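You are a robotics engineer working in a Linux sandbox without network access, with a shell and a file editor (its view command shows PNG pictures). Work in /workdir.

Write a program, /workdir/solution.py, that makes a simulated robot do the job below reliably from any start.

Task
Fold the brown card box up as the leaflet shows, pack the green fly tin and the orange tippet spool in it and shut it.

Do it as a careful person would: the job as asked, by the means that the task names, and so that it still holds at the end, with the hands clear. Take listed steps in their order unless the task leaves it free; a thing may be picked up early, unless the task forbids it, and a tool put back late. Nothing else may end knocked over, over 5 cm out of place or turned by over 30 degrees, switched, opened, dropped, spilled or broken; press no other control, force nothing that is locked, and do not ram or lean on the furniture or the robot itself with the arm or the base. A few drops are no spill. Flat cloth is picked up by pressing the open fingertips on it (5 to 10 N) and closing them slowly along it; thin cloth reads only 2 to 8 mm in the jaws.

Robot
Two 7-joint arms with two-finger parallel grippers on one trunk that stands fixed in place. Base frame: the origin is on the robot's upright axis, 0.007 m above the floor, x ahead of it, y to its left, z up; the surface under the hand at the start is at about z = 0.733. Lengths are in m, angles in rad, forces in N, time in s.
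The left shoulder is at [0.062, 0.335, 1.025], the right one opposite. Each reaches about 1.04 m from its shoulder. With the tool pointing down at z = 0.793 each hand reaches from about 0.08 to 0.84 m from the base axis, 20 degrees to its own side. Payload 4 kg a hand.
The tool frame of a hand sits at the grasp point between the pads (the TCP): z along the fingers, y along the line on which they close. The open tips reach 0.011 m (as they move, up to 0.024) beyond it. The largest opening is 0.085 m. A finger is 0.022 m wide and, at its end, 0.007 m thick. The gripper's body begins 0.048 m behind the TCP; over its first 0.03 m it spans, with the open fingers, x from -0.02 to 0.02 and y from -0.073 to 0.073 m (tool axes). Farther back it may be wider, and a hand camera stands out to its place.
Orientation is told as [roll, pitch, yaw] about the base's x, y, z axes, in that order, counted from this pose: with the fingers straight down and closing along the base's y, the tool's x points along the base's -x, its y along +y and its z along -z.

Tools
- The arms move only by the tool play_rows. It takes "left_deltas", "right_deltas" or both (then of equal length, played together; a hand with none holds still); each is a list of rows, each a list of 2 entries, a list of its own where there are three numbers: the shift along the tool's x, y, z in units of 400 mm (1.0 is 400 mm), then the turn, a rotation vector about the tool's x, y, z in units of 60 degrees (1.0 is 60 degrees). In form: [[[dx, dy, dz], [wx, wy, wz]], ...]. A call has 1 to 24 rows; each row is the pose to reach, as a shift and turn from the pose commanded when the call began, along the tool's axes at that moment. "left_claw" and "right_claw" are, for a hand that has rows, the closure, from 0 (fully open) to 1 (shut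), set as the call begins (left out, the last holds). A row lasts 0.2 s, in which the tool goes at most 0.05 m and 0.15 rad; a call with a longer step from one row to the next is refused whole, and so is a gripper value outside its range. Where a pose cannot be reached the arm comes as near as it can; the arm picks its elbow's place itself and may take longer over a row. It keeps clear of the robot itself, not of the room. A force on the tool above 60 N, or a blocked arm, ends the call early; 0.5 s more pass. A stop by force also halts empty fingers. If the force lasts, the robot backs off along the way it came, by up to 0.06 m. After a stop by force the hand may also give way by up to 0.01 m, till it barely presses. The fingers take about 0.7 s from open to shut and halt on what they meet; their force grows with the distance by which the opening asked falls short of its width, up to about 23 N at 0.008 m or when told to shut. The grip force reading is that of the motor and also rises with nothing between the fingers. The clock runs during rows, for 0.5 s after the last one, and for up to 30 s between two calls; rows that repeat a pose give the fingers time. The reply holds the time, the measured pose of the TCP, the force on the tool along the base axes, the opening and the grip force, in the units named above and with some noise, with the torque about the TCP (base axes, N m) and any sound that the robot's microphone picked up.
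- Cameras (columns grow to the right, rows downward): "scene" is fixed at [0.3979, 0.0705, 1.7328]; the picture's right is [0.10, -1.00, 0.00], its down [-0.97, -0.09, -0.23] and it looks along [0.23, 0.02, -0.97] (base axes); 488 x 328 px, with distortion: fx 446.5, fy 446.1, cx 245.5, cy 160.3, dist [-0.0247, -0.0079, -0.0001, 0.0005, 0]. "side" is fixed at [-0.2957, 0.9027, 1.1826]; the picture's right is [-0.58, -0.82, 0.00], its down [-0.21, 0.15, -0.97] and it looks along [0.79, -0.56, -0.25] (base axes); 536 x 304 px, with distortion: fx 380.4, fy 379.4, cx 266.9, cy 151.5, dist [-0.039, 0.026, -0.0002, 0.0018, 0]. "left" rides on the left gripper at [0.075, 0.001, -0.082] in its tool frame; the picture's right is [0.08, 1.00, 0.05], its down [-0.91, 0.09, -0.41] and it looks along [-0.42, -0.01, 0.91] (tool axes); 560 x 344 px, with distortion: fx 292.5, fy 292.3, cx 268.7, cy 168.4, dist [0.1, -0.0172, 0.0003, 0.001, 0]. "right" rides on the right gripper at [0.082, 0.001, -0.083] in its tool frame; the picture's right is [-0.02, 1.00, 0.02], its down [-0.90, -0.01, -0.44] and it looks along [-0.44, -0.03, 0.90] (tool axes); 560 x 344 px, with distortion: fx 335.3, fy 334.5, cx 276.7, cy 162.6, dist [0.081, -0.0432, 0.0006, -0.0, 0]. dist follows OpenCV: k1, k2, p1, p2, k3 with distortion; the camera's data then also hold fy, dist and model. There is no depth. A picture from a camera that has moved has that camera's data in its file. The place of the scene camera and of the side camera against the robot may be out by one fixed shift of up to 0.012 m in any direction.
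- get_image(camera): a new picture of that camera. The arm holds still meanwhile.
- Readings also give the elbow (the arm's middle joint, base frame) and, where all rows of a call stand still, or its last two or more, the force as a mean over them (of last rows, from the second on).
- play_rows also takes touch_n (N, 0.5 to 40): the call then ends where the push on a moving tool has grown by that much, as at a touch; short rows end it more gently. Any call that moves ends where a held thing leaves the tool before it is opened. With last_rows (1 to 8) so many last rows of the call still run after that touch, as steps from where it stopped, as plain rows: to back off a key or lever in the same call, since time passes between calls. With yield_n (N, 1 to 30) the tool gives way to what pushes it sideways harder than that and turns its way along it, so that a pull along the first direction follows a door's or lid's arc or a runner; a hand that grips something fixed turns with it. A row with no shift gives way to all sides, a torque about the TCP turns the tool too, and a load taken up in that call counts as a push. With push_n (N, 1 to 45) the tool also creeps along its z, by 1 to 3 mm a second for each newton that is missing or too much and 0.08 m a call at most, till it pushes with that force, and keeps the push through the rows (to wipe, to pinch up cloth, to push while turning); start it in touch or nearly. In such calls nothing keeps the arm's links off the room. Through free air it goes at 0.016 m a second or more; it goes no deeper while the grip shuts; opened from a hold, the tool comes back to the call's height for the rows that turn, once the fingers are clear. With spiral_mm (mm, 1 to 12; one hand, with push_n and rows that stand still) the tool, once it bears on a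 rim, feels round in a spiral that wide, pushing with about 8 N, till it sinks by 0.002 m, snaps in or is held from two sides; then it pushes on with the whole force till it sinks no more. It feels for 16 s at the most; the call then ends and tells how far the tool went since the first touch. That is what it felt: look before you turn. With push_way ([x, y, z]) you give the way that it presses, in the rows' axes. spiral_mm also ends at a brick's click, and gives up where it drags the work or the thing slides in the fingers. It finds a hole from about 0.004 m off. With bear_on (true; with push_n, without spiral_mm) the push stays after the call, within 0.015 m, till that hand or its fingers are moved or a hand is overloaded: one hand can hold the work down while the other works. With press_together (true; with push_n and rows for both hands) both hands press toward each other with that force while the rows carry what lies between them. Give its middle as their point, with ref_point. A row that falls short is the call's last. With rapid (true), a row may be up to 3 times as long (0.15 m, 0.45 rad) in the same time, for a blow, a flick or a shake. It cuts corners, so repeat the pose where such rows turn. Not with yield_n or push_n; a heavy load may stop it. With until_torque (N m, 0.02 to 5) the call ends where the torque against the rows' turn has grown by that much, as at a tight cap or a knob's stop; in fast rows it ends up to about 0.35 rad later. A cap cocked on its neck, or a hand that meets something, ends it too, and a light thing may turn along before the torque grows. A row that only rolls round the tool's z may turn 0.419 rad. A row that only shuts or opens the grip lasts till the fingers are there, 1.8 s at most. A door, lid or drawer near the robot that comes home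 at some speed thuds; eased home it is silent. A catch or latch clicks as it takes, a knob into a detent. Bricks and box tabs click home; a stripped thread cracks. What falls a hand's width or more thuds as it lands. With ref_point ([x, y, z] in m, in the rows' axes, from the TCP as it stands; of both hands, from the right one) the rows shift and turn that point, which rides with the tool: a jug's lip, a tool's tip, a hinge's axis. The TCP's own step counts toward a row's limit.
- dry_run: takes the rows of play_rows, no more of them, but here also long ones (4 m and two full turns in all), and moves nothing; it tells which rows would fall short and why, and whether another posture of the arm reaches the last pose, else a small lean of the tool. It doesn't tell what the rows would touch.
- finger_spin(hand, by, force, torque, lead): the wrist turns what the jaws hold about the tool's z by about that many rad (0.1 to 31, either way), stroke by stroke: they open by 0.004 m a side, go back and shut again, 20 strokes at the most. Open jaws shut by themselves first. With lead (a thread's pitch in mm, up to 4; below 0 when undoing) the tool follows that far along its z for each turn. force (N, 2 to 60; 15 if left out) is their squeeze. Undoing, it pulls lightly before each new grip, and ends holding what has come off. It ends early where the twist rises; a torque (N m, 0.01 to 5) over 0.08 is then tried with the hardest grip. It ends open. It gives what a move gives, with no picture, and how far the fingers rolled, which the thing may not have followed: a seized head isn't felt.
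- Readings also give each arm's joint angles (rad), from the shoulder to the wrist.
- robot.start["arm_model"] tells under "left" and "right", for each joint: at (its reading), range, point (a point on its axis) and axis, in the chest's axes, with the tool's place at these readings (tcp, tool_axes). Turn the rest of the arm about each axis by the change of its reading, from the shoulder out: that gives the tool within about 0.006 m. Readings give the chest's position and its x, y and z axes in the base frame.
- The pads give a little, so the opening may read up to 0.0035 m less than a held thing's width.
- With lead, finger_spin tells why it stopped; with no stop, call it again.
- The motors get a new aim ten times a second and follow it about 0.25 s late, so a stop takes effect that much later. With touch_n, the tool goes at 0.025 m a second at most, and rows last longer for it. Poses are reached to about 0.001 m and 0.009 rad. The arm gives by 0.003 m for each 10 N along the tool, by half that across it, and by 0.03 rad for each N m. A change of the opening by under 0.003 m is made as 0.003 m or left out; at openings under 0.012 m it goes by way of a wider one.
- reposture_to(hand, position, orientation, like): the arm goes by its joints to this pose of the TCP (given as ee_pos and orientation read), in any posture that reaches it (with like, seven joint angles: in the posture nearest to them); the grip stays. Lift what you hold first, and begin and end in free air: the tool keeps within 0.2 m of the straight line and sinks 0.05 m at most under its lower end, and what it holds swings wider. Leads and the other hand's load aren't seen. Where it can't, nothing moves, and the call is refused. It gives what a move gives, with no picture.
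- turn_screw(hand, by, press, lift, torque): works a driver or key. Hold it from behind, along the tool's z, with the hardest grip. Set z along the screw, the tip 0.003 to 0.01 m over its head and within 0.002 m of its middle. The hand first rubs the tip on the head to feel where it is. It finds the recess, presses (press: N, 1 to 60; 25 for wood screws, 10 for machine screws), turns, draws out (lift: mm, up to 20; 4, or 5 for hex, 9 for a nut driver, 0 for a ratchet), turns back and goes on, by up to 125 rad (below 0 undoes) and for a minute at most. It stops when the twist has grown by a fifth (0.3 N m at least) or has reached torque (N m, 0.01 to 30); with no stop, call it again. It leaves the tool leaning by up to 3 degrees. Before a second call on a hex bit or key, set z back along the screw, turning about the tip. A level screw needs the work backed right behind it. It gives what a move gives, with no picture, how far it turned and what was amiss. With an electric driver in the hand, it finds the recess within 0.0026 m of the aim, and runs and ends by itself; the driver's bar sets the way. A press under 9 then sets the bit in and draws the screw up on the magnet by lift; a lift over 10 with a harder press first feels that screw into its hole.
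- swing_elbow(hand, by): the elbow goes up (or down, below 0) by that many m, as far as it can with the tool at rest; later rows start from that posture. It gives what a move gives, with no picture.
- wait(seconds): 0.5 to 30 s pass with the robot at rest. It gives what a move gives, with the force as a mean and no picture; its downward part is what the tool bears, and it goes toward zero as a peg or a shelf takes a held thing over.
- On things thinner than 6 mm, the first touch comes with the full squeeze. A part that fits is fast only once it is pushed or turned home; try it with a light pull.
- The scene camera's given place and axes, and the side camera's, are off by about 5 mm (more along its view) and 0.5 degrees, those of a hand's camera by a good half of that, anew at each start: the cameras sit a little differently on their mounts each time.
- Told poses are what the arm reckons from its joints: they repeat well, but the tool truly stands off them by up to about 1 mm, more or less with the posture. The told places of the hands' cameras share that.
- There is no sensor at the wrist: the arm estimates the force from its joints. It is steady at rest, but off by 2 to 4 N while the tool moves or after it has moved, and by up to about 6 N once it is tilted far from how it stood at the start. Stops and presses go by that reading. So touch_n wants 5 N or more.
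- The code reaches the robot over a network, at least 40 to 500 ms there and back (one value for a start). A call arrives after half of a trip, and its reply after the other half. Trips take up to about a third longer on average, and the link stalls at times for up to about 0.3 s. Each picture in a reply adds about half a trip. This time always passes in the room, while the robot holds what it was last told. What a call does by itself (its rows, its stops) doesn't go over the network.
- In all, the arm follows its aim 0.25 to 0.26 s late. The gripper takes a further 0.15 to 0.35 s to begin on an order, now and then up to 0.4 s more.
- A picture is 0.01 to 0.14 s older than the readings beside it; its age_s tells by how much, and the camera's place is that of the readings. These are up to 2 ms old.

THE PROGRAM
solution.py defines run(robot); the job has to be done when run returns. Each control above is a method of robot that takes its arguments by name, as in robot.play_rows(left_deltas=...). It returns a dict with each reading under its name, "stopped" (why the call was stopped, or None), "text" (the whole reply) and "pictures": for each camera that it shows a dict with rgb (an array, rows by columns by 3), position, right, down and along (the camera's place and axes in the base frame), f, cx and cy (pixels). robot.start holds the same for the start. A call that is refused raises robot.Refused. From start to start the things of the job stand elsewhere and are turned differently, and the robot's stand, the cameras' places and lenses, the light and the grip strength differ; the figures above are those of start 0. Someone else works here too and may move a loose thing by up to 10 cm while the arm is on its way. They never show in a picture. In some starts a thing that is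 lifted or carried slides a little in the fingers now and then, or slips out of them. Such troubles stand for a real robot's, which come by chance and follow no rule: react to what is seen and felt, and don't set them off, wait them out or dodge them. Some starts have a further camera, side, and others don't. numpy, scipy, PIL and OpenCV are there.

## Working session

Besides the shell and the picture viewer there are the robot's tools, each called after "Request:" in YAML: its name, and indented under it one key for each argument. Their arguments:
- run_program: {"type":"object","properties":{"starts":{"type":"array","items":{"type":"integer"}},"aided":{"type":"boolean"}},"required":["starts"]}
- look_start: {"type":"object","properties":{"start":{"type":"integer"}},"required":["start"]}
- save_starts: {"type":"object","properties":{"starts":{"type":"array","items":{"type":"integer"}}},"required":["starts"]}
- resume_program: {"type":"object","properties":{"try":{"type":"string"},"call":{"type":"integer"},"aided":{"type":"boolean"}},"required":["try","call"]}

Start 0 reads:
clock: 0.0
left_ee_pos: [0.5786, 0.3974, 1.0015]
left_orientation: [0.0, 0.001, -0.002]
left_contact_force: [0.0, 0.0, 0.0]
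left_moment: [0.0, 0.0, 0.0]
left_gripper_width: 0.0851
left_grasp_force: 0.1
left_joint angles: [0.304, 0.623, 0.801, 1.285, -0.44, 1.412, -2.67]
left_elbow: [0.3, 0.2629, 1.3639]
right_ee_pos: [0.5261, -0.1359, 0.9693]
right_orientation: [0.0, 0.0, 0.002]
right_contact_force: [0.0, 0.0, 0.0]
right_moment: [0.0, 0.0, 0.0]
right_gripper_width: 0.0851
right_grasp_force: 0.1
right_joint angles: [0.017, 0.611, -0.648, 1.389, 0.372, 1.264, 2.452]
right_elbow: [0.2989, -0.3322, 1.3721]
chest position: [-0.0001, -0.0001, 1.025]
chest axes: [[1.0, 0.0005, 0.0], [-0.0005, 1.0, 0.0], [0.0, 0.0, 1.0]]
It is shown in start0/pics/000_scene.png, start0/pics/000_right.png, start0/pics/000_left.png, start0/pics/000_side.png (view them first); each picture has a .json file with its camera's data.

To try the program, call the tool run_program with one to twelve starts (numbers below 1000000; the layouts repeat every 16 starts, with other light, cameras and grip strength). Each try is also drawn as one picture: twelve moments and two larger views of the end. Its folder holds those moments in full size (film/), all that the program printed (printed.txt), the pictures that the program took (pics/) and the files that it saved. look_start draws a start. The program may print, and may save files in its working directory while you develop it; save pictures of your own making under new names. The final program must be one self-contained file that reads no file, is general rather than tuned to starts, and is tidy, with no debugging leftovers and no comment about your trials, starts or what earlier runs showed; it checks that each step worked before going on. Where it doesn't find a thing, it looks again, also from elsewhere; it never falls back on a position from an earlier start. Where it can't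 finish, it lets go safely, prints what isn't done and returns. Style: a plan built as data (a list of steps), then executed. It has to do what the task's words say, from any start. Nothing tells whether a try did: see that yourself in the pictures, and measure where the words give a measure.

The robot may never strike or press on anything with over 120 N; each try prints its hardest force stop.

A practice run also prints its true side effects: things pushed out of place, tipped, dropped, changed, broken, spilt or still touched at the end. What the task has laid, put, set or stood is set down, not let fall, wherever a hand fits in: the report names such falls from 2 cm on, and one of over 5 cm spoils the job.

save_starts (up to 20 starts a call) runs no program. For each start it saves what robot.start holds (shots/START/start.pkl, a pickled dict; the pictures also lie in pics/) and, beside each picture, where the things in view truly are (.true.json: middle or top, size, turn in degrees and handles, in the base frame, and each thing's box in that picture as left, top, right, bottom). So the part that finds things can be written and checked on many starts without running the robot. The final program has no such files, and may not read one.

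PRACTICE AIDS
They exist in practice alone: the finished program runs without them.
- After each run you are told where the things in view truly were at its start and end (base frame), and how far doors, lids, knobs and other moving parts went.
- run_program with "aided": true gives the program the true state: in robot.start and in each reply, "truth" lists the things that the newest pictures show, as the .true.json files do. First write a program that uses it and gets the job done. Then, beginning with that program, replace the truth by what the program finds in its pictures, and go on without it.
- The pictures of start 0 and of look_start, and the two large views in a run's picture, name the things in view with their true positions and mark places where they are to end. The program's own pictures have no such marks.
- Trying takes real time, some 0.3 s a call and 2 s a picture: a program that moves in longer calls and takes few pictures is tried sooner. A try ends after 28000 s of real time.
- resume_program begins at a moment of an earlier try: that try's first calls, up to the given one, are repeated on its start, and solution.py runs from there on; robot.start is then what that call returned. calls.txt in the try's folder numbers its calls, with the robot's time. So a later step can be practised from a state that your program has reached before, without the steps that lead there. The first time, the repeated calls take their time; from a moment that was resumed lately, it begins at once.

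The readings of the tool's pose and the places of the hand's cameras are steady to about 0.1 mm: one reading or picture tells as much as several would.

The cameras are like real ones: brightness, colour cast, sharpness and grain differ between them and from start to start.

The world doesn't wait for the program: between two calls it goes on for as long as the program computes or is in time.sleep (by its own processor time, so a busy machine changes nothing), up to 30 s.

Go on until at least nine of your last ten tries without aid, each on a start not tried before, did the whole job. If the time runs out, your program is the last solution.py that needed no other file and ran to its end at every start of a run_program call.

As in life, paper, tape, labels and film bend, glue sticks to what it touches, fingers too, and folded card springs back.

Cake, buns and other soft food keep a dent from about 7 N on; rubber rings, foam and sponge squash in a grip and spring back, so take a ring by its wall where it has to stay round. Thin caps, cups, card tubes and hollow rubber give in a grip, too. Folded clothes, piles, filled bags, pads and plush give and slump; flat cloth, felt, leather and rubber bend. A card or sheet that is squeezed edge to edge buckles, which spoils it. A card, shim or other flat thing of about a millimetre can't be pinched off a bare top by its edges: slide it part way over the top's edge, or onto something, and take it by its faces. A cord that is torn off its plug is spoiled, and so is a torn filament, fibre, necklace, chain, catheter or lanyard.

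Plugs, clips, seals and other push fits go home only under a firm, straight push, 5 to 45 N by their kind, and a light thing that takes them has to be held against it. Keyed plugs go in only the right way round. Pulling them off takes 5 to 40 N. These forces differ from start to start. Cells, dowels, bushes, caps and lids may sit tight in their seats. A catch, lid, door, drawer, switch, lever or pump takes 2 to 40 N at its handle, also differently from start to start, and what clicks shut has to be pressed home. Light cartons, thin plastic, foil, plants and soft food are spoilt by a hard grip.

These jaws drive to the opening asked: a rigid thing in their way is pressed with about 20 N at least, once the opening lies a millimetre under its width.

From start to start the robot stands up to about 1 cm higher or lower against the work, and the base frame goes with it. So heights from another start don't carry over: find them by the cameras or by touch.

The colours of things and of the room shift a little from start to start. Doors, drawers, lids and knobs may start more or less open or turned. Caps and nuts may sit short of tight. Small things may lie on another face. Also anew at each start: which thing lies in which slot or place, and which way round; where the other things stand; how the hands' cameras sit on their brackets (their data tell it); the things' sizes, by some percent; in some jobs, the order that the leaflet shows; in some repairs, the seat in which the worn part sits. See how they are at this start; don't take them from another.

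```bash
cd /workdir; ls -laR . | head -50; cat start0/pics/*.json; nproc; free -g; python3 -c "import cv2, scipy, numpy; print(cv2.__version__, scipy.__version__, numpy.__version__)"
```

```text
.:
total 16
drwxr-xr-x  4 agent agent 4096 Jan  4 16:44 .
drwxr-xr-x 22 root  root  4096 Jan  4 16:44 ..
drwxr-xr-x  2 agent agent 4096 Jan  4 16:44 pics
drwxr-xr-x  3 agent agent 4096 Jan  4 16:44 start0

./pics:
total 8
drwxr-xr-x 2 agent agent 4096 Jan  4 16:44 .
drwxr-xr-x 4 agent agent 4096 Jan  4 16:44 ..

./start0:
total 12
drwxr-xr-x 3 agent agent 4096 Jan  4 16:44 .
drwxr-xr-x 4 agent agent 4096 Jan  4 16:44 ..
drwxr-xr-x 2 agent agent 4096 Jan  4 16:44 pics

./start0/pics:
total 1104
drwxr-xr-x 2 agent agent   4096 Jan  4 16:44 .
drwxr-xr-x 3 agent agent   4096 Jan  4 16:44 ..
-rw-r--r-- 1 agent agent    274 Jan  1  1970 000_left.json
-rw-r--r-- 1 agent agent 295749 Jan  1  1970 000_left.png
-rw-r--r-- 1 agent agent    271 Jan  1  1970 000_right.json
-rw-r--r-- 1 agent agent 287137 Jan  1  1970 000_right.png
-rw-r--r-- 1 agent agent    277 Jan  1  1970 000_scene.json
-rw-r--r-- 1 agent agent 233962 Jan  1  1970 000_scene.png
-rw-r--r-- 1 agent agent    276 Jan  1  1970 000_side.json
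-rw-r--r-- 1 agent agent 278397 Jan  1  1970 000_side.png
{"position": [0.5041, 0.3983, 1.0829], "right": [-0.0791, 0.9956, -0.0517], "down": [0.9067, 0.0935, 0.4112], "along": [0.4143, -0.0144, -0.9101], "f": 292.5, "cx": 268.7, "cy": 168.4, "fy": 292.3, "dist": [0.1, -0.0172, 0.0003, 0.001, 0], "model": "radial", "age_s": 0.026}{"position": [0.4433, -0.1362, 1.0527], "right": [0.02, 0.9995, -0.0237], "down": [0.898, -0.0076, 0.4399], "along": [0.4395, -0.03, -0.8977], "f": 335.3, "cx": 276.7, "cy": 162.6, "fy": 334.5, "dist": [0.081, -0.0432, 0.0006, -0.0, 0], "model": "radial", "age_s": 0.016}{"position": [0.3979, 0.0705, 1.7328], "right": [0.0961, -0.9954, 0.0], "down": [-0.9678, -0.0935, -0.2339], "along": [0.2328, 0.0225, -0.9723], "f": 446.5, "cx": 245.5, "cy": 160.3, "fy": 446.1, "dist": [-0.0247, -0.0079, -0.0001, 0.0005, 0], "model": "radial", "age_s": 0.02}{"position": [-0.2957, 0.9027, 1.1826], "right": [-0.5756, -0.8178, 0.0], "down": [-0.2076, 0.1461, -0.9672], "along": [0.791, -0.5567, -0.2538], "f": 380.4, "cx": 266.9, "cy": 151.5, "fy": 379.4, "dist": [-0.039, 0.026, -0.0002, 0.0018, 0], "model": "radial", "age_s": 0.051}2
               total        used        free      shared  buff/cache   available
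Mem:               3           0           3           0           0           3
Swap:              0           0           0
4.12.0 1.16.1 2.3.5
```

View /workdir/start0/pics/000_scene.png

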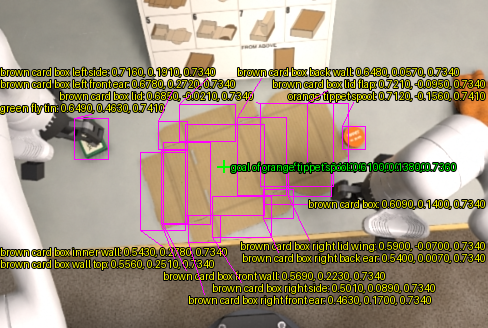

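View /workdir/start0/pics/000_right.png

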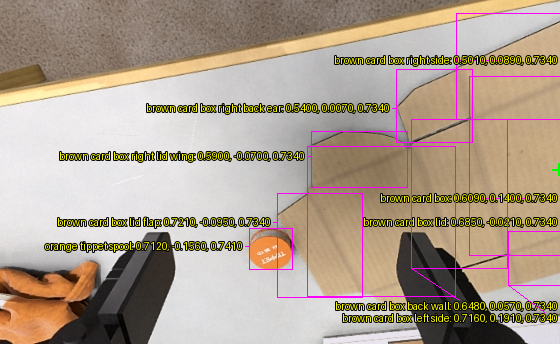

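View /workdir/start0/pics/000_left.png

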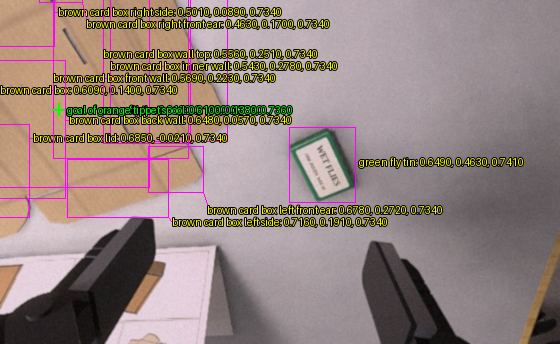

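View /workdir/start0/pics/000_side.png

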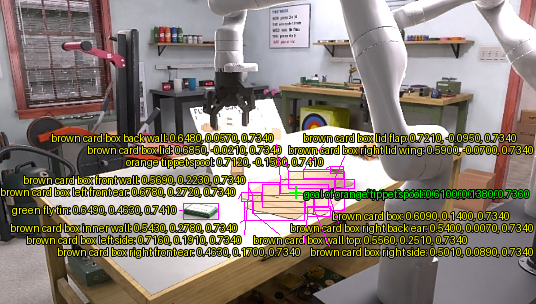

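Request:
save_starts:
  starts: [0,1,2,3,4,5,6,7,8,9,10,11,12,13,14,15]

```text
shots/0: start.pkl, pics/000_scene.true.json, pics/000_right.true.json, pics/000_left.true.json, pics/000_side.true.json
shots/1: start.pkl, pics/000_scene.true.json, pics/000_right.true.json, pics/000_left.true.json, pics/000_side.true.json
shots/2: start.pkl, pics/000_scene.true.json, pics/000_right.true.json, pics/000_left.true.json, pics/000_side.true.json
shots/3: start.pkl, pics/000_scene.true.json, pics/000_right.true.json, pics/000_left.true.json, pics/000_side.true.json
shots/4: start.pkl, pics/000_scene.true.json, pics/000_right.true.json, pics/000_left.true.json, pics/000_side.true.json
shots/5: start.pkl, pics/000_scene.true.json, pics/000_right.true.json, pics/000_left.true.json, pics/000_side.true.json
shots/6: start.pkl, pics/000_scene.true.json, pics/000_right.true.json, pics/000_left.true.json, pics/000_side.true.json
shots/7: start.pkl, pics/000_scene.true.json, pics/000_right.true.json, pics/000_left.true.json, pics/000_side.true.json
shots/8: start.pkl, pics/000_scene.true.json, pics/000_right.true.json, pics/000_left.true.json, pics/000_side.true.json
shots/9: start.pkl, pics/000_scene.true.json, pics/000_right.true.json, pics/000_left.true.json, pics/000_side.true.json
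shots/10: start.pkl, pics/000_scene.true.json, pics/000_right.true.json, pics/000_left.true.json, pics/000_side.true.json
shots/11: start.pkl, pics/000_scene.true.json, pics/000_right.true.json, pics/000_left.true.json, pics/000_side.true.json
shots/12: start.pkl, pics/000_scene.true.json, pics/000_right.true.json, pics/000_left.true.json, pics/000_side.true.json
shots/13: start.pkl, pics/000_scene.true.json, pics/000_right.true.json, pics/000_left.true.json, pics/000_side.true.json
shots/14: start.pkl, pics/000_scene.true.json, pics/000_right.true.json, pics/000_left.true.json, pics/000_side.true.json
shots/15: start.pkl, pics/000_scene.true.json, pics/000_right.true.json, pics/000_left.true.json, pics/000_side.true.json
```

```bash
cd /workdir; ls -R shots/0; cat shots/0/pics/000_scene.true.json; python3 -c "
import pickle
d=pickle.load(open('shots/0/start.pkl','rb'))
for k,v in d.items():
    if k=='pictures':
        for c,p in v.items():
            print(c,{a:(b.shape if a=='rgb' else b) for a,b in p.items()})
    else: print(k,repr(v))
"
```

```text
shots/0:
pics
start.pkl

shots/0/pics:
000_left.json
000_left.png
000_left.true.json
000_right.json
000_right.png
000_right.true.json
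000_scene.json
000_scene.png
000_scene.true.json
000_side.json
000_side.png
000_side.true.json
{"time_s": 0.0, "things": [{"name": "brown card box", "centre": [0.609, 0.14, 0.734], "size": [0.183, 0.128, 0.003], "yaw": -155.0, "tilt": 0, "foot_top_z": [0.733, 0.736], "box": [185, 124, 264, 215]}, {"name": "green fly tin", "centre": [0.649, 0.463, 0.741], "size": [0.086, 0.054, 0.016], "yaw": 33.0, "tilt": 0, "foot_top_z": [0.733, 0.749], "box": [74, 118, 108, 159]}, {"name": "brown card box inside", "top": [0.61, 0.138, 0.736], "size": [0.156, 0.091], "yaw": -155.0}, {"name": "orange tippet spool", "centre": [0.712, -0.156, 0.741], "size": [0.051, 0.051, 0.016], "yaw": -63.0, "tilt": 0, "foot_top_z": [0.733, 0.749], "box": [342, 126, 365, 149]}, {"name": "brown card box right lid wing", "centre": [0.59, -0.07, 0.734], "handles": [[0.579, -0.09, 0.734]], "moves": "turns", "axis": [-0.43, 0.9, 0.0], "pivot": [0.607, -0.059, 0.734], "now": 0.0, "shut_open": [90.0, 0.0], "box": [288, 170, 331, 196]}, {"name": "brown card box right back ear", "centre": [0.54, 0.007, 0.734], "handles": [[0.554, -0.011, 0.734]], "moves": "turns", "axis": [-0.9, -0.43, 0.0], "pivot": [0.527, 0.034, 0.734], "now": 0.0, "shut_open": [90.0, 0.0], "box": [263, 189, 293, 218]}, {"name": "brown card box inner wall", "centre": [0.543, 0.278, 0.734], "handles": [[0.535, 0.295, 0.734]], "moves": "turns", "axis": [0.9, 0.43, 0.0], "pivot": [0.555, 0.254, 0.734], "now": -0.0, "shut_open": [90.0, 0.0], "box": [140, 152, 185, 230]}, {"name": "brown card box wall top", "centre": [0.556, 0.251, 0.734], "moves": "turns", "axis": [0.9, 0.43, 0.0], "pivot": [0.558, 0.247, 0.734], "now": -0.0, "shut_open": [90.0, 0.0], "box": [161, 150, 187, 223]}, {"name": "brown card box lid", "centre": [0.685, -0.021, 0.734], "moves":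 "turns", "axis": [-0.9, -0.43, 0.0], "pivot": [0.66, 0.032, 0.734], "now": -0.0, "shut_open": [90.0, 0.0], "box": [260, 103, 333, 186]}, {"name": "brown card box lid flap", "centre": [0.721, -0.095, 0.734], "handles": [[0.728, -0.109, 0.734]], "moves": "turns", "axis": [-0.9, -0.43, 0.0], "pivot": [0.711, -0.074, 0.734], "now": -0.0, "shut_open": [90.0, 0.0], "box": [307, 103, 348, 167]}, {"name": "brown card box left front ear", "centre": [0.678, 0.272, 0.734], "handles": [[0.658, 0.288, 0.734]], "moves": "turns", "axis": [0.9, 0.43, 0.0], "pivot": [0.691, 0.246, 0.734], "now": -0.0, "shut_open": [90.0, 0.0], "box": [158, 121, 187, 149]}, {"name": "brown card box front wall", "centre": [0.569, 0.223, 0.734], "moves": "turns", "axis": [0.9, 0.43, 0.0], "pivot": [0.581, 0.198, 0.734], "now": -0.0, "shut_open": [90.0, 0.0], "box": [163, 142, 210, 224]}, {"name": "brown card box right side", "centre": [0.501, 0.089, 0.734], "moves": "turns", "axis": [-0.43, 0.9, 0.0], "pivot": [0.526, 0.1, 0.734], "now": -0.0, "shut_open": [90.0, 0.0], "box": [212, 196, 271, 237]}, {"name": "brown card box back wall", "centre": [0.648, 0.057, 0.734], "moves": "turns", "axis": [-0.9, -0.43, 0.0], "pivot": [0.636, 0.082, 0.734], "now": -0.0, "shut_open": [90.0, 0.0], "box": [237, 117, 286, 195]}, {"name": "brown card box left side", "centre": [0.716, 0.191, 0.734], "moves": "turns", "axis": [0.43, -0.9, 0.0], "pivot": [0.691, 0.179, 0.734], "now": -0.0, "shut_open": [90.0, 0.0], "box": [179, 104, 235, 141]}, {"name": "brown card box right front ear", "centre": [0.463, 0.17, 0.734], "handles": [[0.457, 0.192, 0.734]], "moves": "turns", "axis": [0.9, 0.43, 0.0], "pivot": [0.475, 0.143, 0.734], "now": -0.0, "shut_open": [90.0, 0.0], "box": [188, 215, 220, 242]}]}stopped None
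text 'clock: 0.0\nleft_ee_pos: [0.5786, 0.3974, 1.0015]\nleft_orientation: [0.0, 0.001, -0.002]\nleft_contact_force: [0.0, 0.0, 0.0]\nleft_moment: [0.0, 0.0, 0.0]\nleft_gripper_width: 0.0851\nleft_grasp_force: 0.1\nleft_joint angles: [0.304, 0.623, 0.801, 1.285, -0.44, 1.412, -2.67]\nleft_elbow: [0.3, 0.2629, 1.3639]\nright_ee_pos: [0.5261, -0.1359, 0.9693]\nright_orientation: [0.0, 0.0, 0.002]\nright_contact_force: [0.0, 0.0, 0.0]\nright_moment: [0.0, 0.0, 0.0]\nright_gripper_width: 0.0851\nright_grasp_force: 0.1\nright_joint angles: [0.017, 0.611, -0.648, 1.389, 0.372, 1.264, 2.452]\nright_elbow: [0.2989, -0.3322, 1.3721]\nchest position: [-0.0001, -0.0001, 1.025]\nchest axes: [[1.0, 0.0005, 0.0], [-0.0005, 1.0, 0.0], [0.0, 0.0, 1.0]]'
clock 0.0
left_ee_pos [0.5786, 0.3974, 1.0015]
left_orientation [0.0, 0.001, -0.002]
left_contact_force [0.0, 0.0, 0.0]
left_moment [0.0, 0.0, 0.0]
left_gripper_width 0.0851
left_grasp_force 0.1
left_joint angles [0.304, 0.623, 0.801, 1.285, -0.44, 1.412, -2.67]
left_elbow [0.3, 0.2629, 1.3639]
right_ee_pos [0.5261, -0.1359, 0.9693]
right_orientation [0.0, 0.0, 0.002]
right_contact_force [0.0, 0.0, 0.0]
right_moment [0.0, 0.0, 0.0]
right_gripper_width 0.0851
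right_grasp_force 0.1
right_joint angles [0.017, 0.611, -0.648, 1.389, 0.372, 1.264, 2.452]
right_elbow [0.2989, -0.3322, 1.3721]
chest position [-0.0001, -0.0001, 1.025]
chest axes [[1.0, 0.0005, 0.0], [-0.0005, 1.0, 0.0], [0.0, 0.0, 1.0]]
scene {'position': array([0.3979, 0.0705, 1.7328]), 'right': array([ 0.0961, -0.9954,  0.    ]), 'down': array([-0.9678, -0.0935, -0.2339]), 'along': array([ 0.2328,  0.0225, -0.9723]), 'f': 446.5, 'cx': 245.5, 'cy': 160.3, 'fy': 446.1, 'dist': array([-0.0247, -0.0079, -0.0001,  0.0005,  0.    ]), 'model': 'radial', 'age_s': 0.02, 'rgb': (328, 488, 3)}
right {'position': array([ 0.4433, -0.1362,  1.0527]), 'right': array([ 0.02  ,  0.9995, -0.0237]), 'down': array([ 0.898 , -0.0076,  0.4399]), 'along': array([ 0.4395, -0.03  , -0.8977]), 'f': 335.3, 'cx': 276.7, 'cy': 162.6, 'fy': 334.5, 'dist': array([ 0.081 , -0.0432,  0.0006, -0.    ,  0.    ]), 'model': 'radial', 'age_s': 0.016, 'rgb': (344, 560, 3)}
left {'position': array([0.5041, 0.3983, 1.0829]), 'right': array([-0.0791,  0.9956, -0.0517]), 'down': array([0.9067, 0.0935, 0.4112]), 'along': array([ 0.4143, -0.0144, -0.9101]), 'f': 292.5, 'cx': 268.7, 'cy': 168.4, 'fy': 292.3, 'dist': array([ 0.1   , -0.0172,  0.0003,  0.001 ,  0.    ]), 'model': 'radial', 'age_s': 0.026, 'rgb': (344, 560, 3)}
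side {'position': array([-0.2957,  0.9027,  1.1826]), 'right': array([-0.5756, -0.8178,  0.    ]), 'down': array([-0.2076,  0.1461, -0.9672]), 'along': array([ 0.791 , -0.5567, -0.2538]), 'f': 380.4, 'cx': 266.9, 'cy': 151.5, 'fy': 379.4, 'dist': array([-0.039 ,  0.026 , -0.0002,  0.0018,  0.    ]), 'model': 'radial', 'age_s': 0.051, 'rgb': (304, 536, 3)}
arm_model {'left': {'at': [0.30316, 0.62308, 0.8018, 1.28386, -0.43895, 1.41215, -2.67053], 'range': [[-3.05433, 3.05433], [-2.19911, 2.19911], [-3.05433, 3.05433], [0.03491, 2.53073], [-3.05433, 3.05433], [-2.04204, 2.04204], [-3.05433, 3.05433]], 'point': [[0.06, 0.33, -0.1284], [0.0616, 0.3351, 0.0], [0.1807, 0.3046, 0.1708], [0.3001, 0.2626, 0.339], [0.4858, 0.3503, 0.3031], [0.5791, 0.3975, 0.2862], [0.579, 0.3972, 0.1188]], 'axis': [[0.0, 0.0, -1.0], [0.2986, 0.9544, 0.0], [0.557, -0.1743, 0.8121], [-0.3493, 0.8379, 0.4194], [0.8803, 0.4468, -0.1595], [-0.4526, 0.8917, -0.0002], [-0.0012, -0.0008, -1.0]], 'slides': [False, False, False, False, False, False, False], 'tcp': [0.5788, 0.3971, -0.0233], 'tool_axes': [[-1.0, 0.0014, 0.0012], [0.0014, 1.0, -0.0008], [-0.0012, -0.0008, -1.0]]}, 'right': {'at': [0.01815, 0.61104, -0.64734, 1.38911, 0.37141, 1.26362, 2.45219], 'range': [[-3.05433, 3.05433], [-2.19911, 2.19911], [-3.05433, 3.05433], [0.03491, 2.53073], [-3.05433, 3.05433], [-2.04204, 2.04204], [-3.05433, 3.05433]], 'point': [[0.06, -0.33, -0.1284], [0.0601, -0.3354, 0.0], [0.1809, -0.3396, 0.1723], [0.2984, -0.3323, 0.3468], [0.4484, -0.2009, 0.286], [0.5261, -0.1365, 0.254], [0.5261, -0.1363, 0.0866]], 'axis': [[0.0, 0.0, 1.0], [-0.0182, 0.9998, 0.0], [-0.5737, -0.0104, -0.819], [-0.5084, 0.7885, 0.3461], [-0.7353, -0.6067, 0.3022], [-0.6364, 0.7713, 0.0], [-0.0002, -0.0002, 1.0]], 'slides': [False, False,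 False, False, False, False, False], 'tcp': [0.5261, -0.1363, -0.0555], 'tool_axes': [[-1.0, -0.0004, -0.0002], [-0.0004, 1.0, 0.0002], [0.0002, 0.0002, -1.0]]}}
```

```bash
cd /workdir; mkdir -p v; python3 -c "
import pickle,cv2,numpy as np
ims=[]
for s in range(16):
    d=pickle.load(open(f'shots/{s}/start.pkl','rb'))
    im=d['pictures']['scene']['rgb'][:,:,::-1].copy()
    print(s,{c:p['rgb'].shape for c,p in d['pictures'].items()})
    im=cv2.resize(im,(488,328))
    cv2.putText(im,str(s),(5,20),0,0.7,(0,0,255),2)
    ims.append(im)
cv2.imwrite('v/all.png',np.vstack([np.hstack(ims[i*4:i*4+4]) for i in range(4)]))
d=pickle.load(open(f'shots/0/start.pkl','rb'))
cv2.imwrite('v/s0.png',cv2.resize(d['pictures']['scene']['rgb'][:,:,::-1],None,fx=3,fy=3,interpolation=cv2.INTER_CUBIC))
"
```

```text
0 {'scene': (328, 488, 3), 'right': (344, 560, 3), 'left': (344, 560, 3), 'side': (304, 536, 3)}
1 {'scene': (328, 488, 3), 'right': (344, 560, 3), 'left': (344, 560, 3), 'side': (304, 536, 3)}
2 {'scene': (328, 488, 3), 'right': (344, 560, 3), 'left': (344, 560, 3), 'side': (304, 536, 3)}
3 {'scene': (328, 488, 3), 'right': (344, 560, 3), 'left': (344, 560, 3), 'side': (304, 536, 3)}
4 {'scene': (328, 488, 3), 'right': (344, 560, 3), 'left': (344, 560, 3), 'side': (304, 536, 3)}
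5 {'scene': (328, 488, 3), 'right': (344, 560, 3), 'left': (344, 560, 3), 'side': (304, 536, 3)}
6 {'scene': (328, 488, 3), 'right': (344, 560, 3), 'left': (344, 560, 3), 'side': (304, 536, 3)}
7 {'scene': (328, 488, 3), 'right': (344, 560, 3), 'left': (344, 560, 3), 'side': (304, 536, 3)}
8 {'scene': (328, 488, 3), 'right': (344, 560, 3), 'left': (344, 560, 3), 'side': (304, 536, 3)}
9 {'scene': (328, 488, 3), 'right': (344, 560, 3), 'left': (344, 560, 3), 'side': (304, 536, 3)}
10 {'scene': (328, 488, 3), 'right': (344, 560, 3), 'left': (344, 560, 3), 'side': (304, 536, 3)}
11 {'scene': (328, 488, 3), 'right': (344, 560, 3), 'left': (344, 560, 3), 'side': (304, 536, 3)}
12 {'scene': (328, 488, 3), 'right': (344, 560, 3), 'left': (344, 560, 3), 'side': (304, 536, 3)}
13 {'scene': (328, 488, 3), 'right': (344, 560, 3), 'left': (344, 560, 3), 'side': (304, 536, 3)}
14 {'scene': (328, 488, 3), 'right': (344, 560, 3), 'left': (344, 560, 3), 'side': (304, 536, 3)}
15 {'scene': (328, 488, 3), 'right': (344, 560, 3), 'left': (344, 560, 3), 'side': (304, 536, 3)}
```

View /workdir/v/all.png

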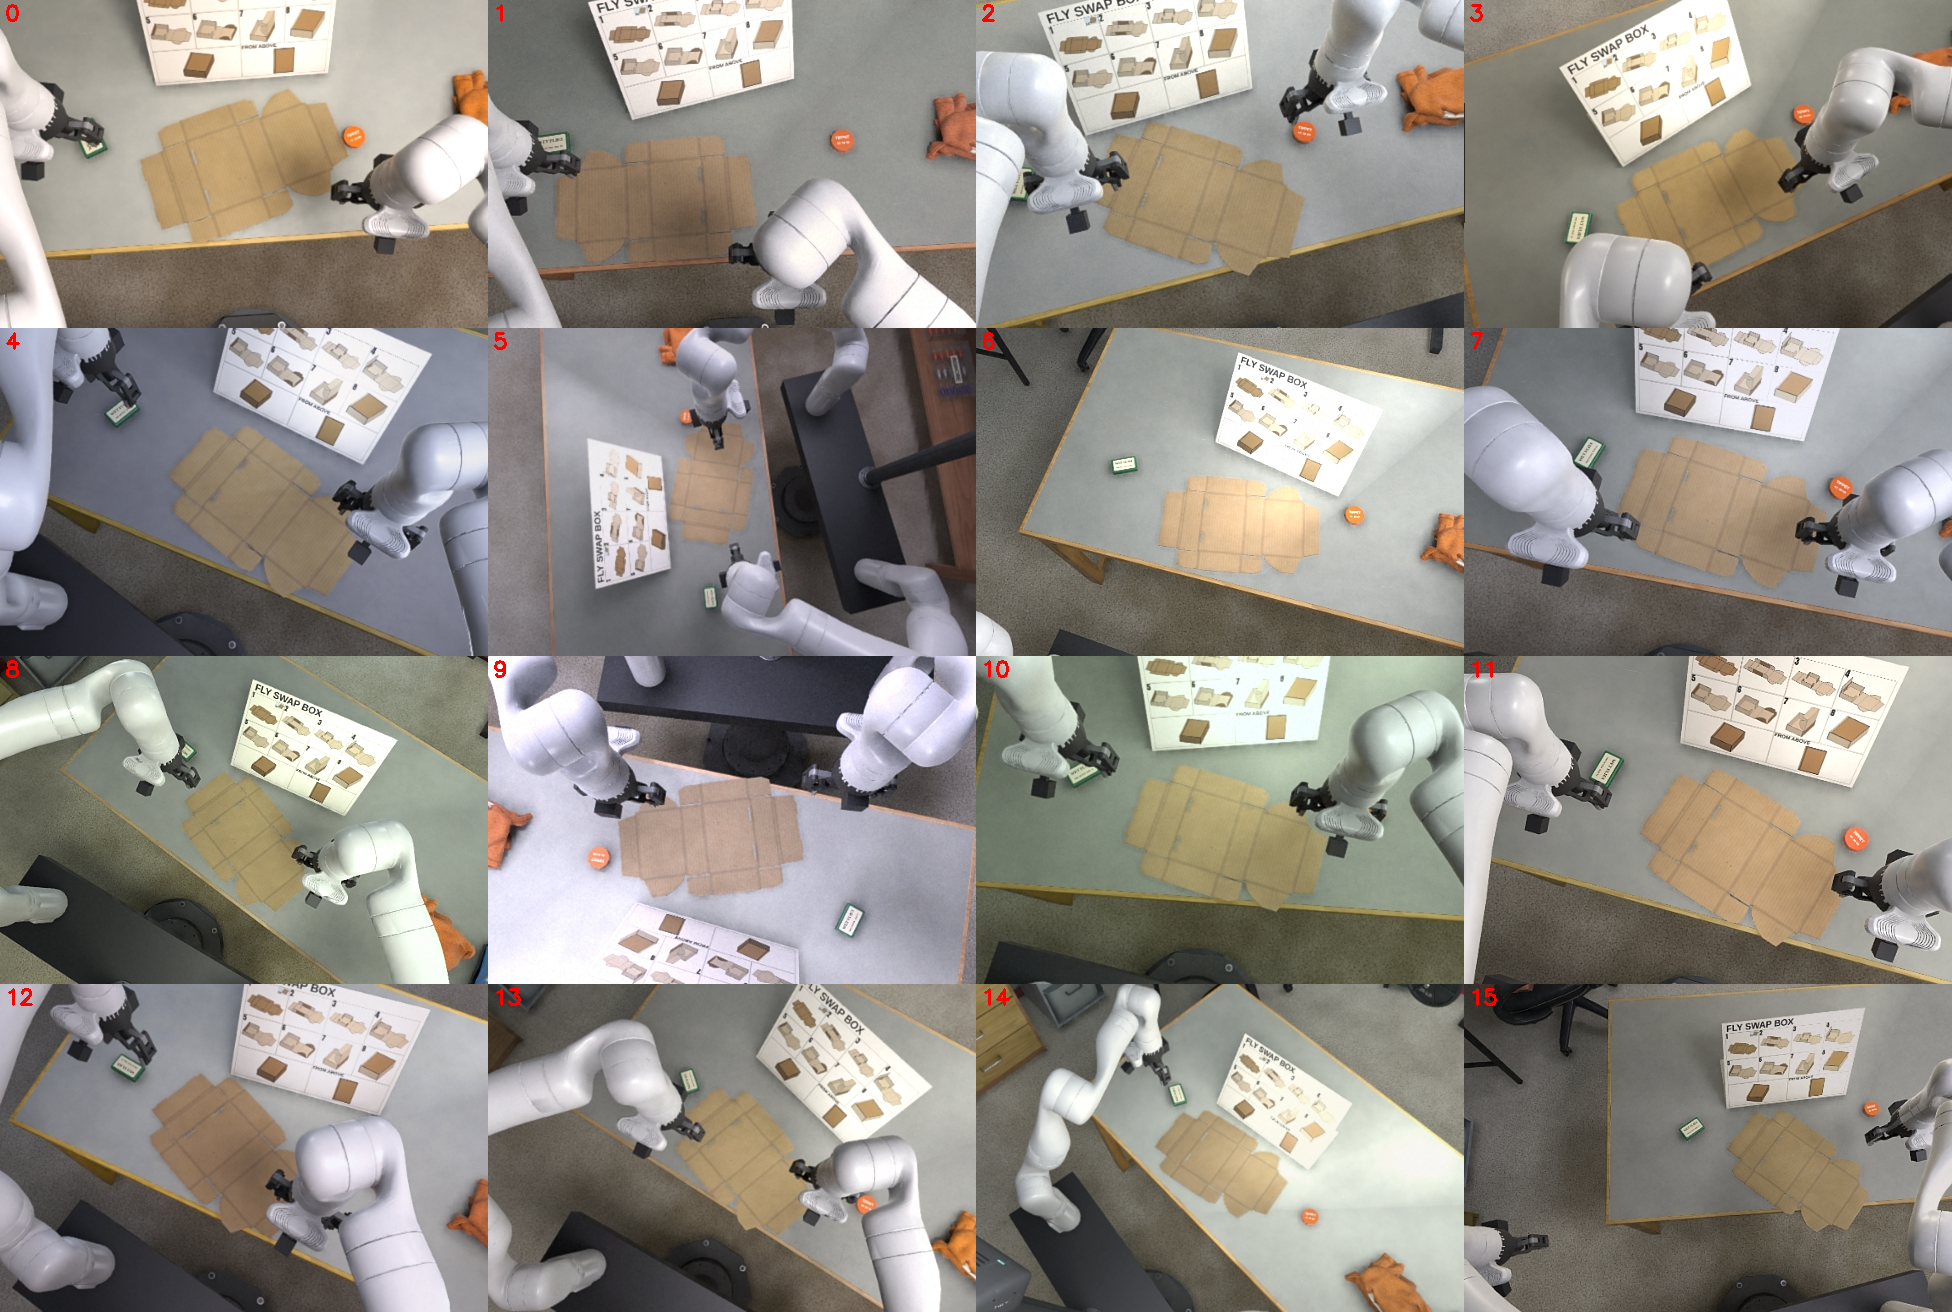

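View /workdir/v/s0.png

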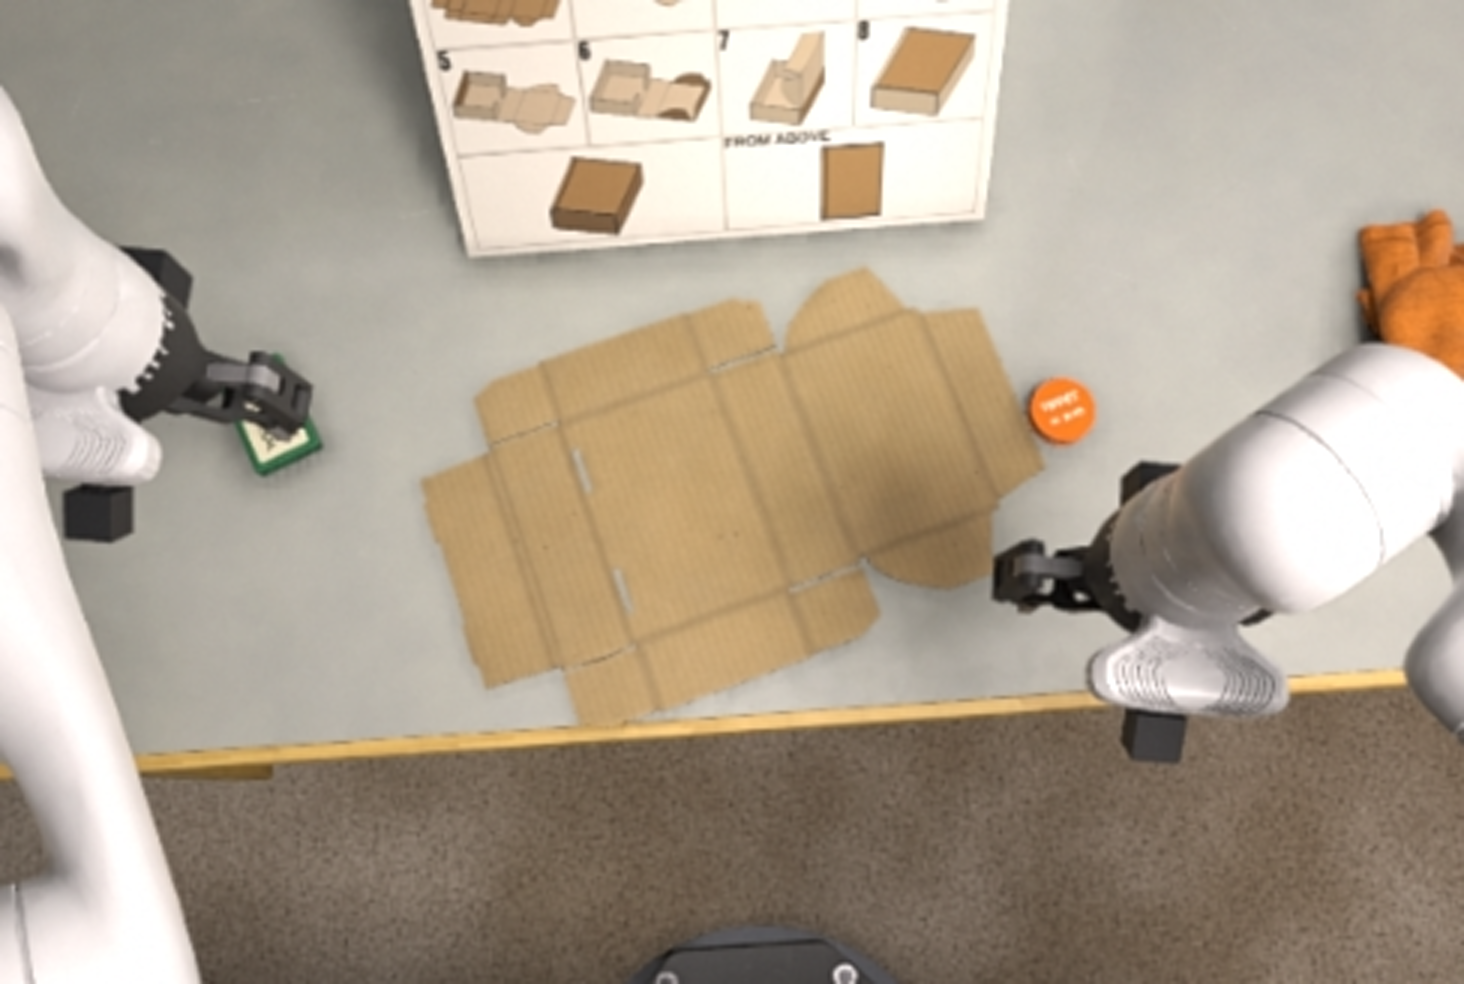

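```bash
cd /workdir; cat > tr.py <<'E'
import json,pickle,glob,numpy as np
def truth(s):
    T={}
    for f in glob.glob(f'shots/{s}/pics/*.true.json'):
        for t in json.load(open(f))['things']: T[t['name']]=t
    return T
if __name__=='__main__':
  for s in range(16):
    T=truth(s); d=pickle.load(open(f'shots/{s}/start.pkl','rb'))
    b=T['brown card box']
    print(s,b['centre'],b['size'],b['yaw'],b['foot_top_z'],T['brown card box inside']['size'],[ (T[k]['centre'],T[k]['size'],T[k]['yaw'],T[k]['tilt']) for k in ('green fly tin','orange tippet spool') if k in T])
    print('    ',d['left_ee_pos'],d['right_ee_pos'],d['chest position'],d['pictures']['scene']['position'],d['pictures']['scene']['f'],d['pictures']['left']['f'],d['pictures']['right']['f'],[k for k in T if 'brown' not in k])
  for s in (0,1,2,6):
    T=truth(s);b=T['brown card box']
    c=np.array(b['centre'][:2]);ax=np.array(T['brown card box front wall']['pivot'][:2])-np.array(T['brown card box lid flap']['pivot'][:2]);ax/=np.linalg.norm(ax)
    R=np.array([[ax[1],-ax[0]],ax])*-1
    print(s,np.degrees(np.arctan2(R[0,1],R[0,0])))
    for k,t in sorted(T.items()):
        if 'pivot' in t:
            f=lambda p:np.round(R@(np.array(p[:2])-c)*1000,1)
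            print('  ',k[15:],'c',f(t['centre']),'p',f(t['pivot']),'h',[f(h) for h in t.get('handles',[])],t['now'],t['shut_open'])
E
python3 tr.py
```

```text
0 [0.609, 0.14, 0.734] [0.183, 0.128, 0.003] -155.0 [0.733, 0.736] [0.156, 0.091] [([0.649, 0.463, 0.741], [0.086, 0.054, 0.016], 33.0, 0), ([0.712, -0.156, 0.741], [0.051, 0.051, 0.016], -63.0, 0)]
     [0.5786, 0.3974, 1.0015] [0.5261, -0.1359, 0.9693] [-0.0001, -0.0001, 1.025] [0.3979 0.0705 1.7328] 446.5 292.5 335.3 ['green fly tin', 'orange tippet spool']
1 [0.538, 0.149, 0.746] [0.183, 0.128, 0.003] 5.0 [0.744, 0.747] [0.156, 0.091] [([0.669, 0.453, 0.753], [0.084, 0.052, 0.017], -81.0, 0), ([0.671, -0.252, 0.752], [0.055, 0.055, 0.015], -86.0, 0)]
     [0.5335, 0.3571, 0.999] [0.3734, -0.0458, 1.0574] [-0.0, -0.0001, 1.0247] [0.3113 0.0224 1.781 ] 444.7 295.9 309.7 ['green fly tin', 'orange tippet spool']
2 [0.537, 0.127, 0.742] [0.183, 0.128, 0.003] 147.0 [0.741, 0.744] [0.156, 0.091] [([0.634, 0.462, 0.749], [0.078, 0.049, 0.017], -20.0, 0), ([0.595, -0.199, 0.749], [0.053, 0.053, 0.017], -118.0, 0)]
     [0.4709, 0.271, 1.033] [0.524, -0.1446, 1.0061] [0.0001, -0.0001, 1.0248] [0.2018 0.1406 1.7268] 460.1 320.0 346.1 ['green fly tin', 'orange tippet spool']
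3 [0.632, -0.01, 0.738] [0.183, 0.128, 0.003] 174.0 [0.737, 0.74] [0.156, 0.091] [([0.731, 0.26, 0.744], [0.079, 0.05, 0.015], 143.0, 0), ([0.691, -0.388, 0.745], [0.056, 0.056, 0.016], -111.0, 0)]
     [0.4386, 0.1378, 1.0563] [0.5032, -0.204, 0.9733] [0.0002, 0.0002, 1.0248] [0.3703 0.0873 1.7158] 405.0 325.0 293.8 ['green fly tin', 'orange tippet spool']
4 [0.522, 0.113, 0.74] [0.183, 0.128, 0.003] 176.0 [0.739, 0.742] [0.156, 0.091] [([0.516, 0.496, 0.747], [0.079, 0.049, 0.017], -11.0, 0), ([0.675, -0.141, 0.746], [0.052, 0.052, 0.015], -40.0, 0)]
     [0.4665, 0.3924, 1.029] [0.5294, -0.1235, 1.0085] [0.0001, -0.0001, 1.0249] [ 0.2712 -0.0412  1.7233] 435.0 325.2 309.7 ['green fly tin', 'orange tippet spool']
5 [0.547, -0.087, 0.748] [0.183, 0.128, 0.003] 157.0 [0.746, 0.749] [0.156, 0.091] [([0.64, 0.277, 0.754], [0.074, 0.047, 0.015], 83.0, 0), ([0.57, -0.399, 0.754], [0.053, 0.053, 0.015], -111.0, 0)]
     [0.5169, 0.1681, 0.9914] [0.4921, -0.2311, 1.0186] [0.0, 0.0, 1.0248] [0.5303 0.0539 1.7728] 273.1 329.3 309.1 ['green fly tin', 'orange tippet spool']
6 [0.586, 0.143, 0.74] [0.183, 0.128, 0.003] -167.0 [0.738, 0.741] [0.156, 0.091] [([0.667, 0.492, 0.747], [0.075, 0.047, 0.017], -61.0, 0), ([0.727, -0.22, 0.746], [0.055, 0.055, 0.015], -76.0, 0)]
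     [0.324, 0.7218, 1.0264] [0.4665, -0.5741, 1.0202] [0.0, 0.0001, 1.0248] [0.1624 0.015  1.9617] 442.1 325.3 353.4 ['green fly tin', 'orange tippet spool', 'orange t-shirt', 'folded blue t-shirt']
7 [0.586, 0.046, 0.742] [0.183, 0.128, 0.003] 174.0 [0.74, 0.743] [0.156, 0.091] [([0.646, 0.337, 0.748], [0.077, 0.048, 0.016], -15.0, 0), ([0.69, -0.264, 0.748], [0.053, 0.053, 0.016], -111.0, 0)]
     [0.4253, 0.1747, 1.078] [0.502, -0.2068, 0.9733] [0.0, 0.0001, 1.025] [ 0.3311 -0.0134  1.7166] 432.1 357.4 293.2 ['green fly tin', 'orange tippet spool']
8 [0.552, -0.052, 0.738] [0.183, 0.128, 0.003] 157.0 [0.737, 0.74] [0.156, 0.091] [([0.703, 0.244, 0.745], [0.082, 0.051, 0.017], 77.0, 0), ([0.583, -0.398, 0.745], [0.055, 0.055, 0.016], -118.0, 0)]
     [0.531, 0.1139, 1.0223] [0.5019, -0.3009, 0.9904] [0.0, 0.0, 1.0248] [ 0.3346 -0.1582  1.7502] 318.3 359.8 314.2 ['green fly tin', 'orange tippet spool']
9 [0.493, -0.05, 0.745] [0.183, 0.128, 0.003] -166.0 [0.744, 0.747] [0.156, 0.091] [([0.67, 0.271, 0.751], [0.074, 0.047, 0.015], 158.0, 0), ([0.591, -0.373, 0.752], [0.054, 0.054, 0.017], -91.0, 0)]
     [0.437, 0.1428, 1.0772] [0.4901, -0.235, 1.0532] [-0.0, 0.0001, 1.0248] [ 0.6387 -0.03    1.7798] 403.7 344.9 294.2 ['green fly tin', 'orange tippet spool']
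10 [0.519, 0.074, 0.735] [0.183, 0.128, 0.003] 176.0 [0.733, 0.736] [0.156, 0.091] [([0.593, 0.405, 0.741], [0.079, 0.049, 0.016], -45.0, 0), ([0.659, -0.314, 0.741], [0.054, 0.054, 0.016], -74.0, 0)]
     [0.5012, 0.2842, 1.0658] [0.5226, -0.1489, 1.0309] [0.0001, -0.0, 1.0247] [ 0.2634 -0.0103  1.7702] 442.1 337.2 319.9 ['green fly tin', 'orange tippet spool']
11 [0.584, 0.055, 0.741] [0.183, 0.128, 0.003] 164.0 [0.74, 0.743] [0.156, 0.091] [([0.674, 0.374, 0.748], [0.081, 0.051, 0.016], 170.0, 0), ([0.676, -0.225, 0.748], [0.053, 0.053, 0.016], -125.0, 0)]
     [0.5358, 0.3252, 0.9832] [0.5036, -0.2041, 1.0139] [0.0001, 0.0001, 1.0248] [0.3676 0.0104 1.7328] 451.0 280.7 348.0 ['green fly tin', 'orange tippet spool']
12 [0.487, 0.263, 0.744] [0.183, 0.128, 0.003] 163.0 [0.742, 0.745] [0.156, 0.091] [([0.521, 0.589, 0.751], [0.082, 0.052, 0.017], 91.0, 0), ([0.611, -0.15, 0.751], [0.056, 0.056, 0.017], -93.0, 0)]
     [0.4546, 0.4322, 1.0772] [0.3758, -0.0114, 1.0577] [-0.0002, -0.0002, 1.0248] [0.2203 0.0164 1.7509] 408.9 332.6 293.2 ['green fly tin', 'orange tippet spool']
13 [0.564, 0.126, 0.751] [0.183, 0.128, 0.003] 158.0 [0.749, 0.752] [0.156, 0.091] [([0.681, 0.352, 0.757], [0.074, 0.046, 0.016], 47.0, 0), ([0.593, -0.298, 0.757], [0.056, 0.056, 0.016], -87.0, 0)]
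     [0.4908, 0.2328, 1.0581] [0.5336, -0.1026, 1.0074] [-0.0001, 0.0001, 1.0247] [0.3793 0.0271 1.7525] 339.0 331.5 288.5 ['green fly tin', 'orange tippet spool']
14 [0.576, 0.211, 0.739] [0.183, 0.128, 0.003] -164.0 [0.738, 0.741] [0.156, 0.091] [([0.634, 0.478, 0.746], [0.084, 0.053, 0.016], 69.0, 0), ([0.693, -0.18, 0.746], [0.055, 0.055, 0.016], -50.0, 0)]
     [0.5401, 0.4216, 1.0448] [0.4858, -0.5411, 1.078] [0.0, 0.0, 1.0249] [ 0.2117 -0.3111  2.1852] 442.1 306.6 366.6 ['green fly tin', 'orange tippet spool', 'orange t-shirt']
15 [0.599, -0.155, 0.746] [0.183, 0.128, 0.003] 128.0 [0.744, 0.747] [0.156, 0.091] [([0.783, 0.121, 0.752], [0.078, 0.049, 0.015], -67.0, 0), ([0.7, -0.493, 0.753], [0.05, 0.05, 0.017], -88.0, 0)]
     [0.474, 0.5608, 1.057] [0.5414, -0.3748, 0.9917] [-0.0, -0.0002, 1.0247] [0.3439 0.1338 1.891 ] 358.2 313.5 308.2 ['green fly tin', 'orange tippet spool', 'box leaflet']
0 -154.4549439559982
   back wall c [ 0.6 91.7] p [ 0.7 64. ] h [] -0.0 [90.0, 0.0]
   front wall c [  0.3 -92.1] p [  0.3 -64.4] h [] -0.0 [90.0, 0.0]
   inner wall c [   0. -153.] p [  -0.4 -126.1] h [array([-1.000e-01, -1.718e+02])] -0.0 [90.0, 0.0]
   left front ear c [-119.2  -89.3] p [-119.7  -60.3] h [array([-108. , -112.4])] -0.0 [90.0, 0.0]
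   left side c [-1.185e+02  1.000e-01] p [-90.8   0.2] h [] -0.0 [90.0, 0.0]
   lid c [  0.9 178. ] p [  0.6 119.4] h [] -0.0 [90.0, 0.0]
   lid flap c [  0.3 260.3] p [  0.3 237.1] h [array([  0., 276.])] -0.0 [90.0, 0.0]
   right back ear c [119.6  90.2] p [119.7  60.3] h [array([114.7, 112.5])] 0.0 [90.0, 0.0]
   right front ear c [118.8 -90. ] p [119.6 -60.5] h [array([ 114.7, -112.5])] -0.0 [90.0, 0.0]
   right lid wing c [107.7 181.3] p [ 87.6 178.7] h [array([126.2, 194.6])] 0.0 [90.0, 0.0]
   right side c [119.4  -0.6] p [92.1  0.3] h [] -0.0 [90.0, 0.0]
   wall top c [  -0. -123.] p [-1.000e-01 -1.185e+02] h [] -0.0 [90.0, 0.0]Traceback (most recent call last):
  File "/workdir/tr.py", line 15, in <module>
    c=np.array(b['centre'][:2]);ax=np.array(T['brown card box front wall']['pivot'][:2])-np.array(T['brown card box lid flap']['pivot'][:2]);ax/=np.linalg.norm(ax)
                                            ~^^^^^^^^^^^^^^^^^^^^^^^^^^^^^
KeyError: 'brown card box front wall'
```

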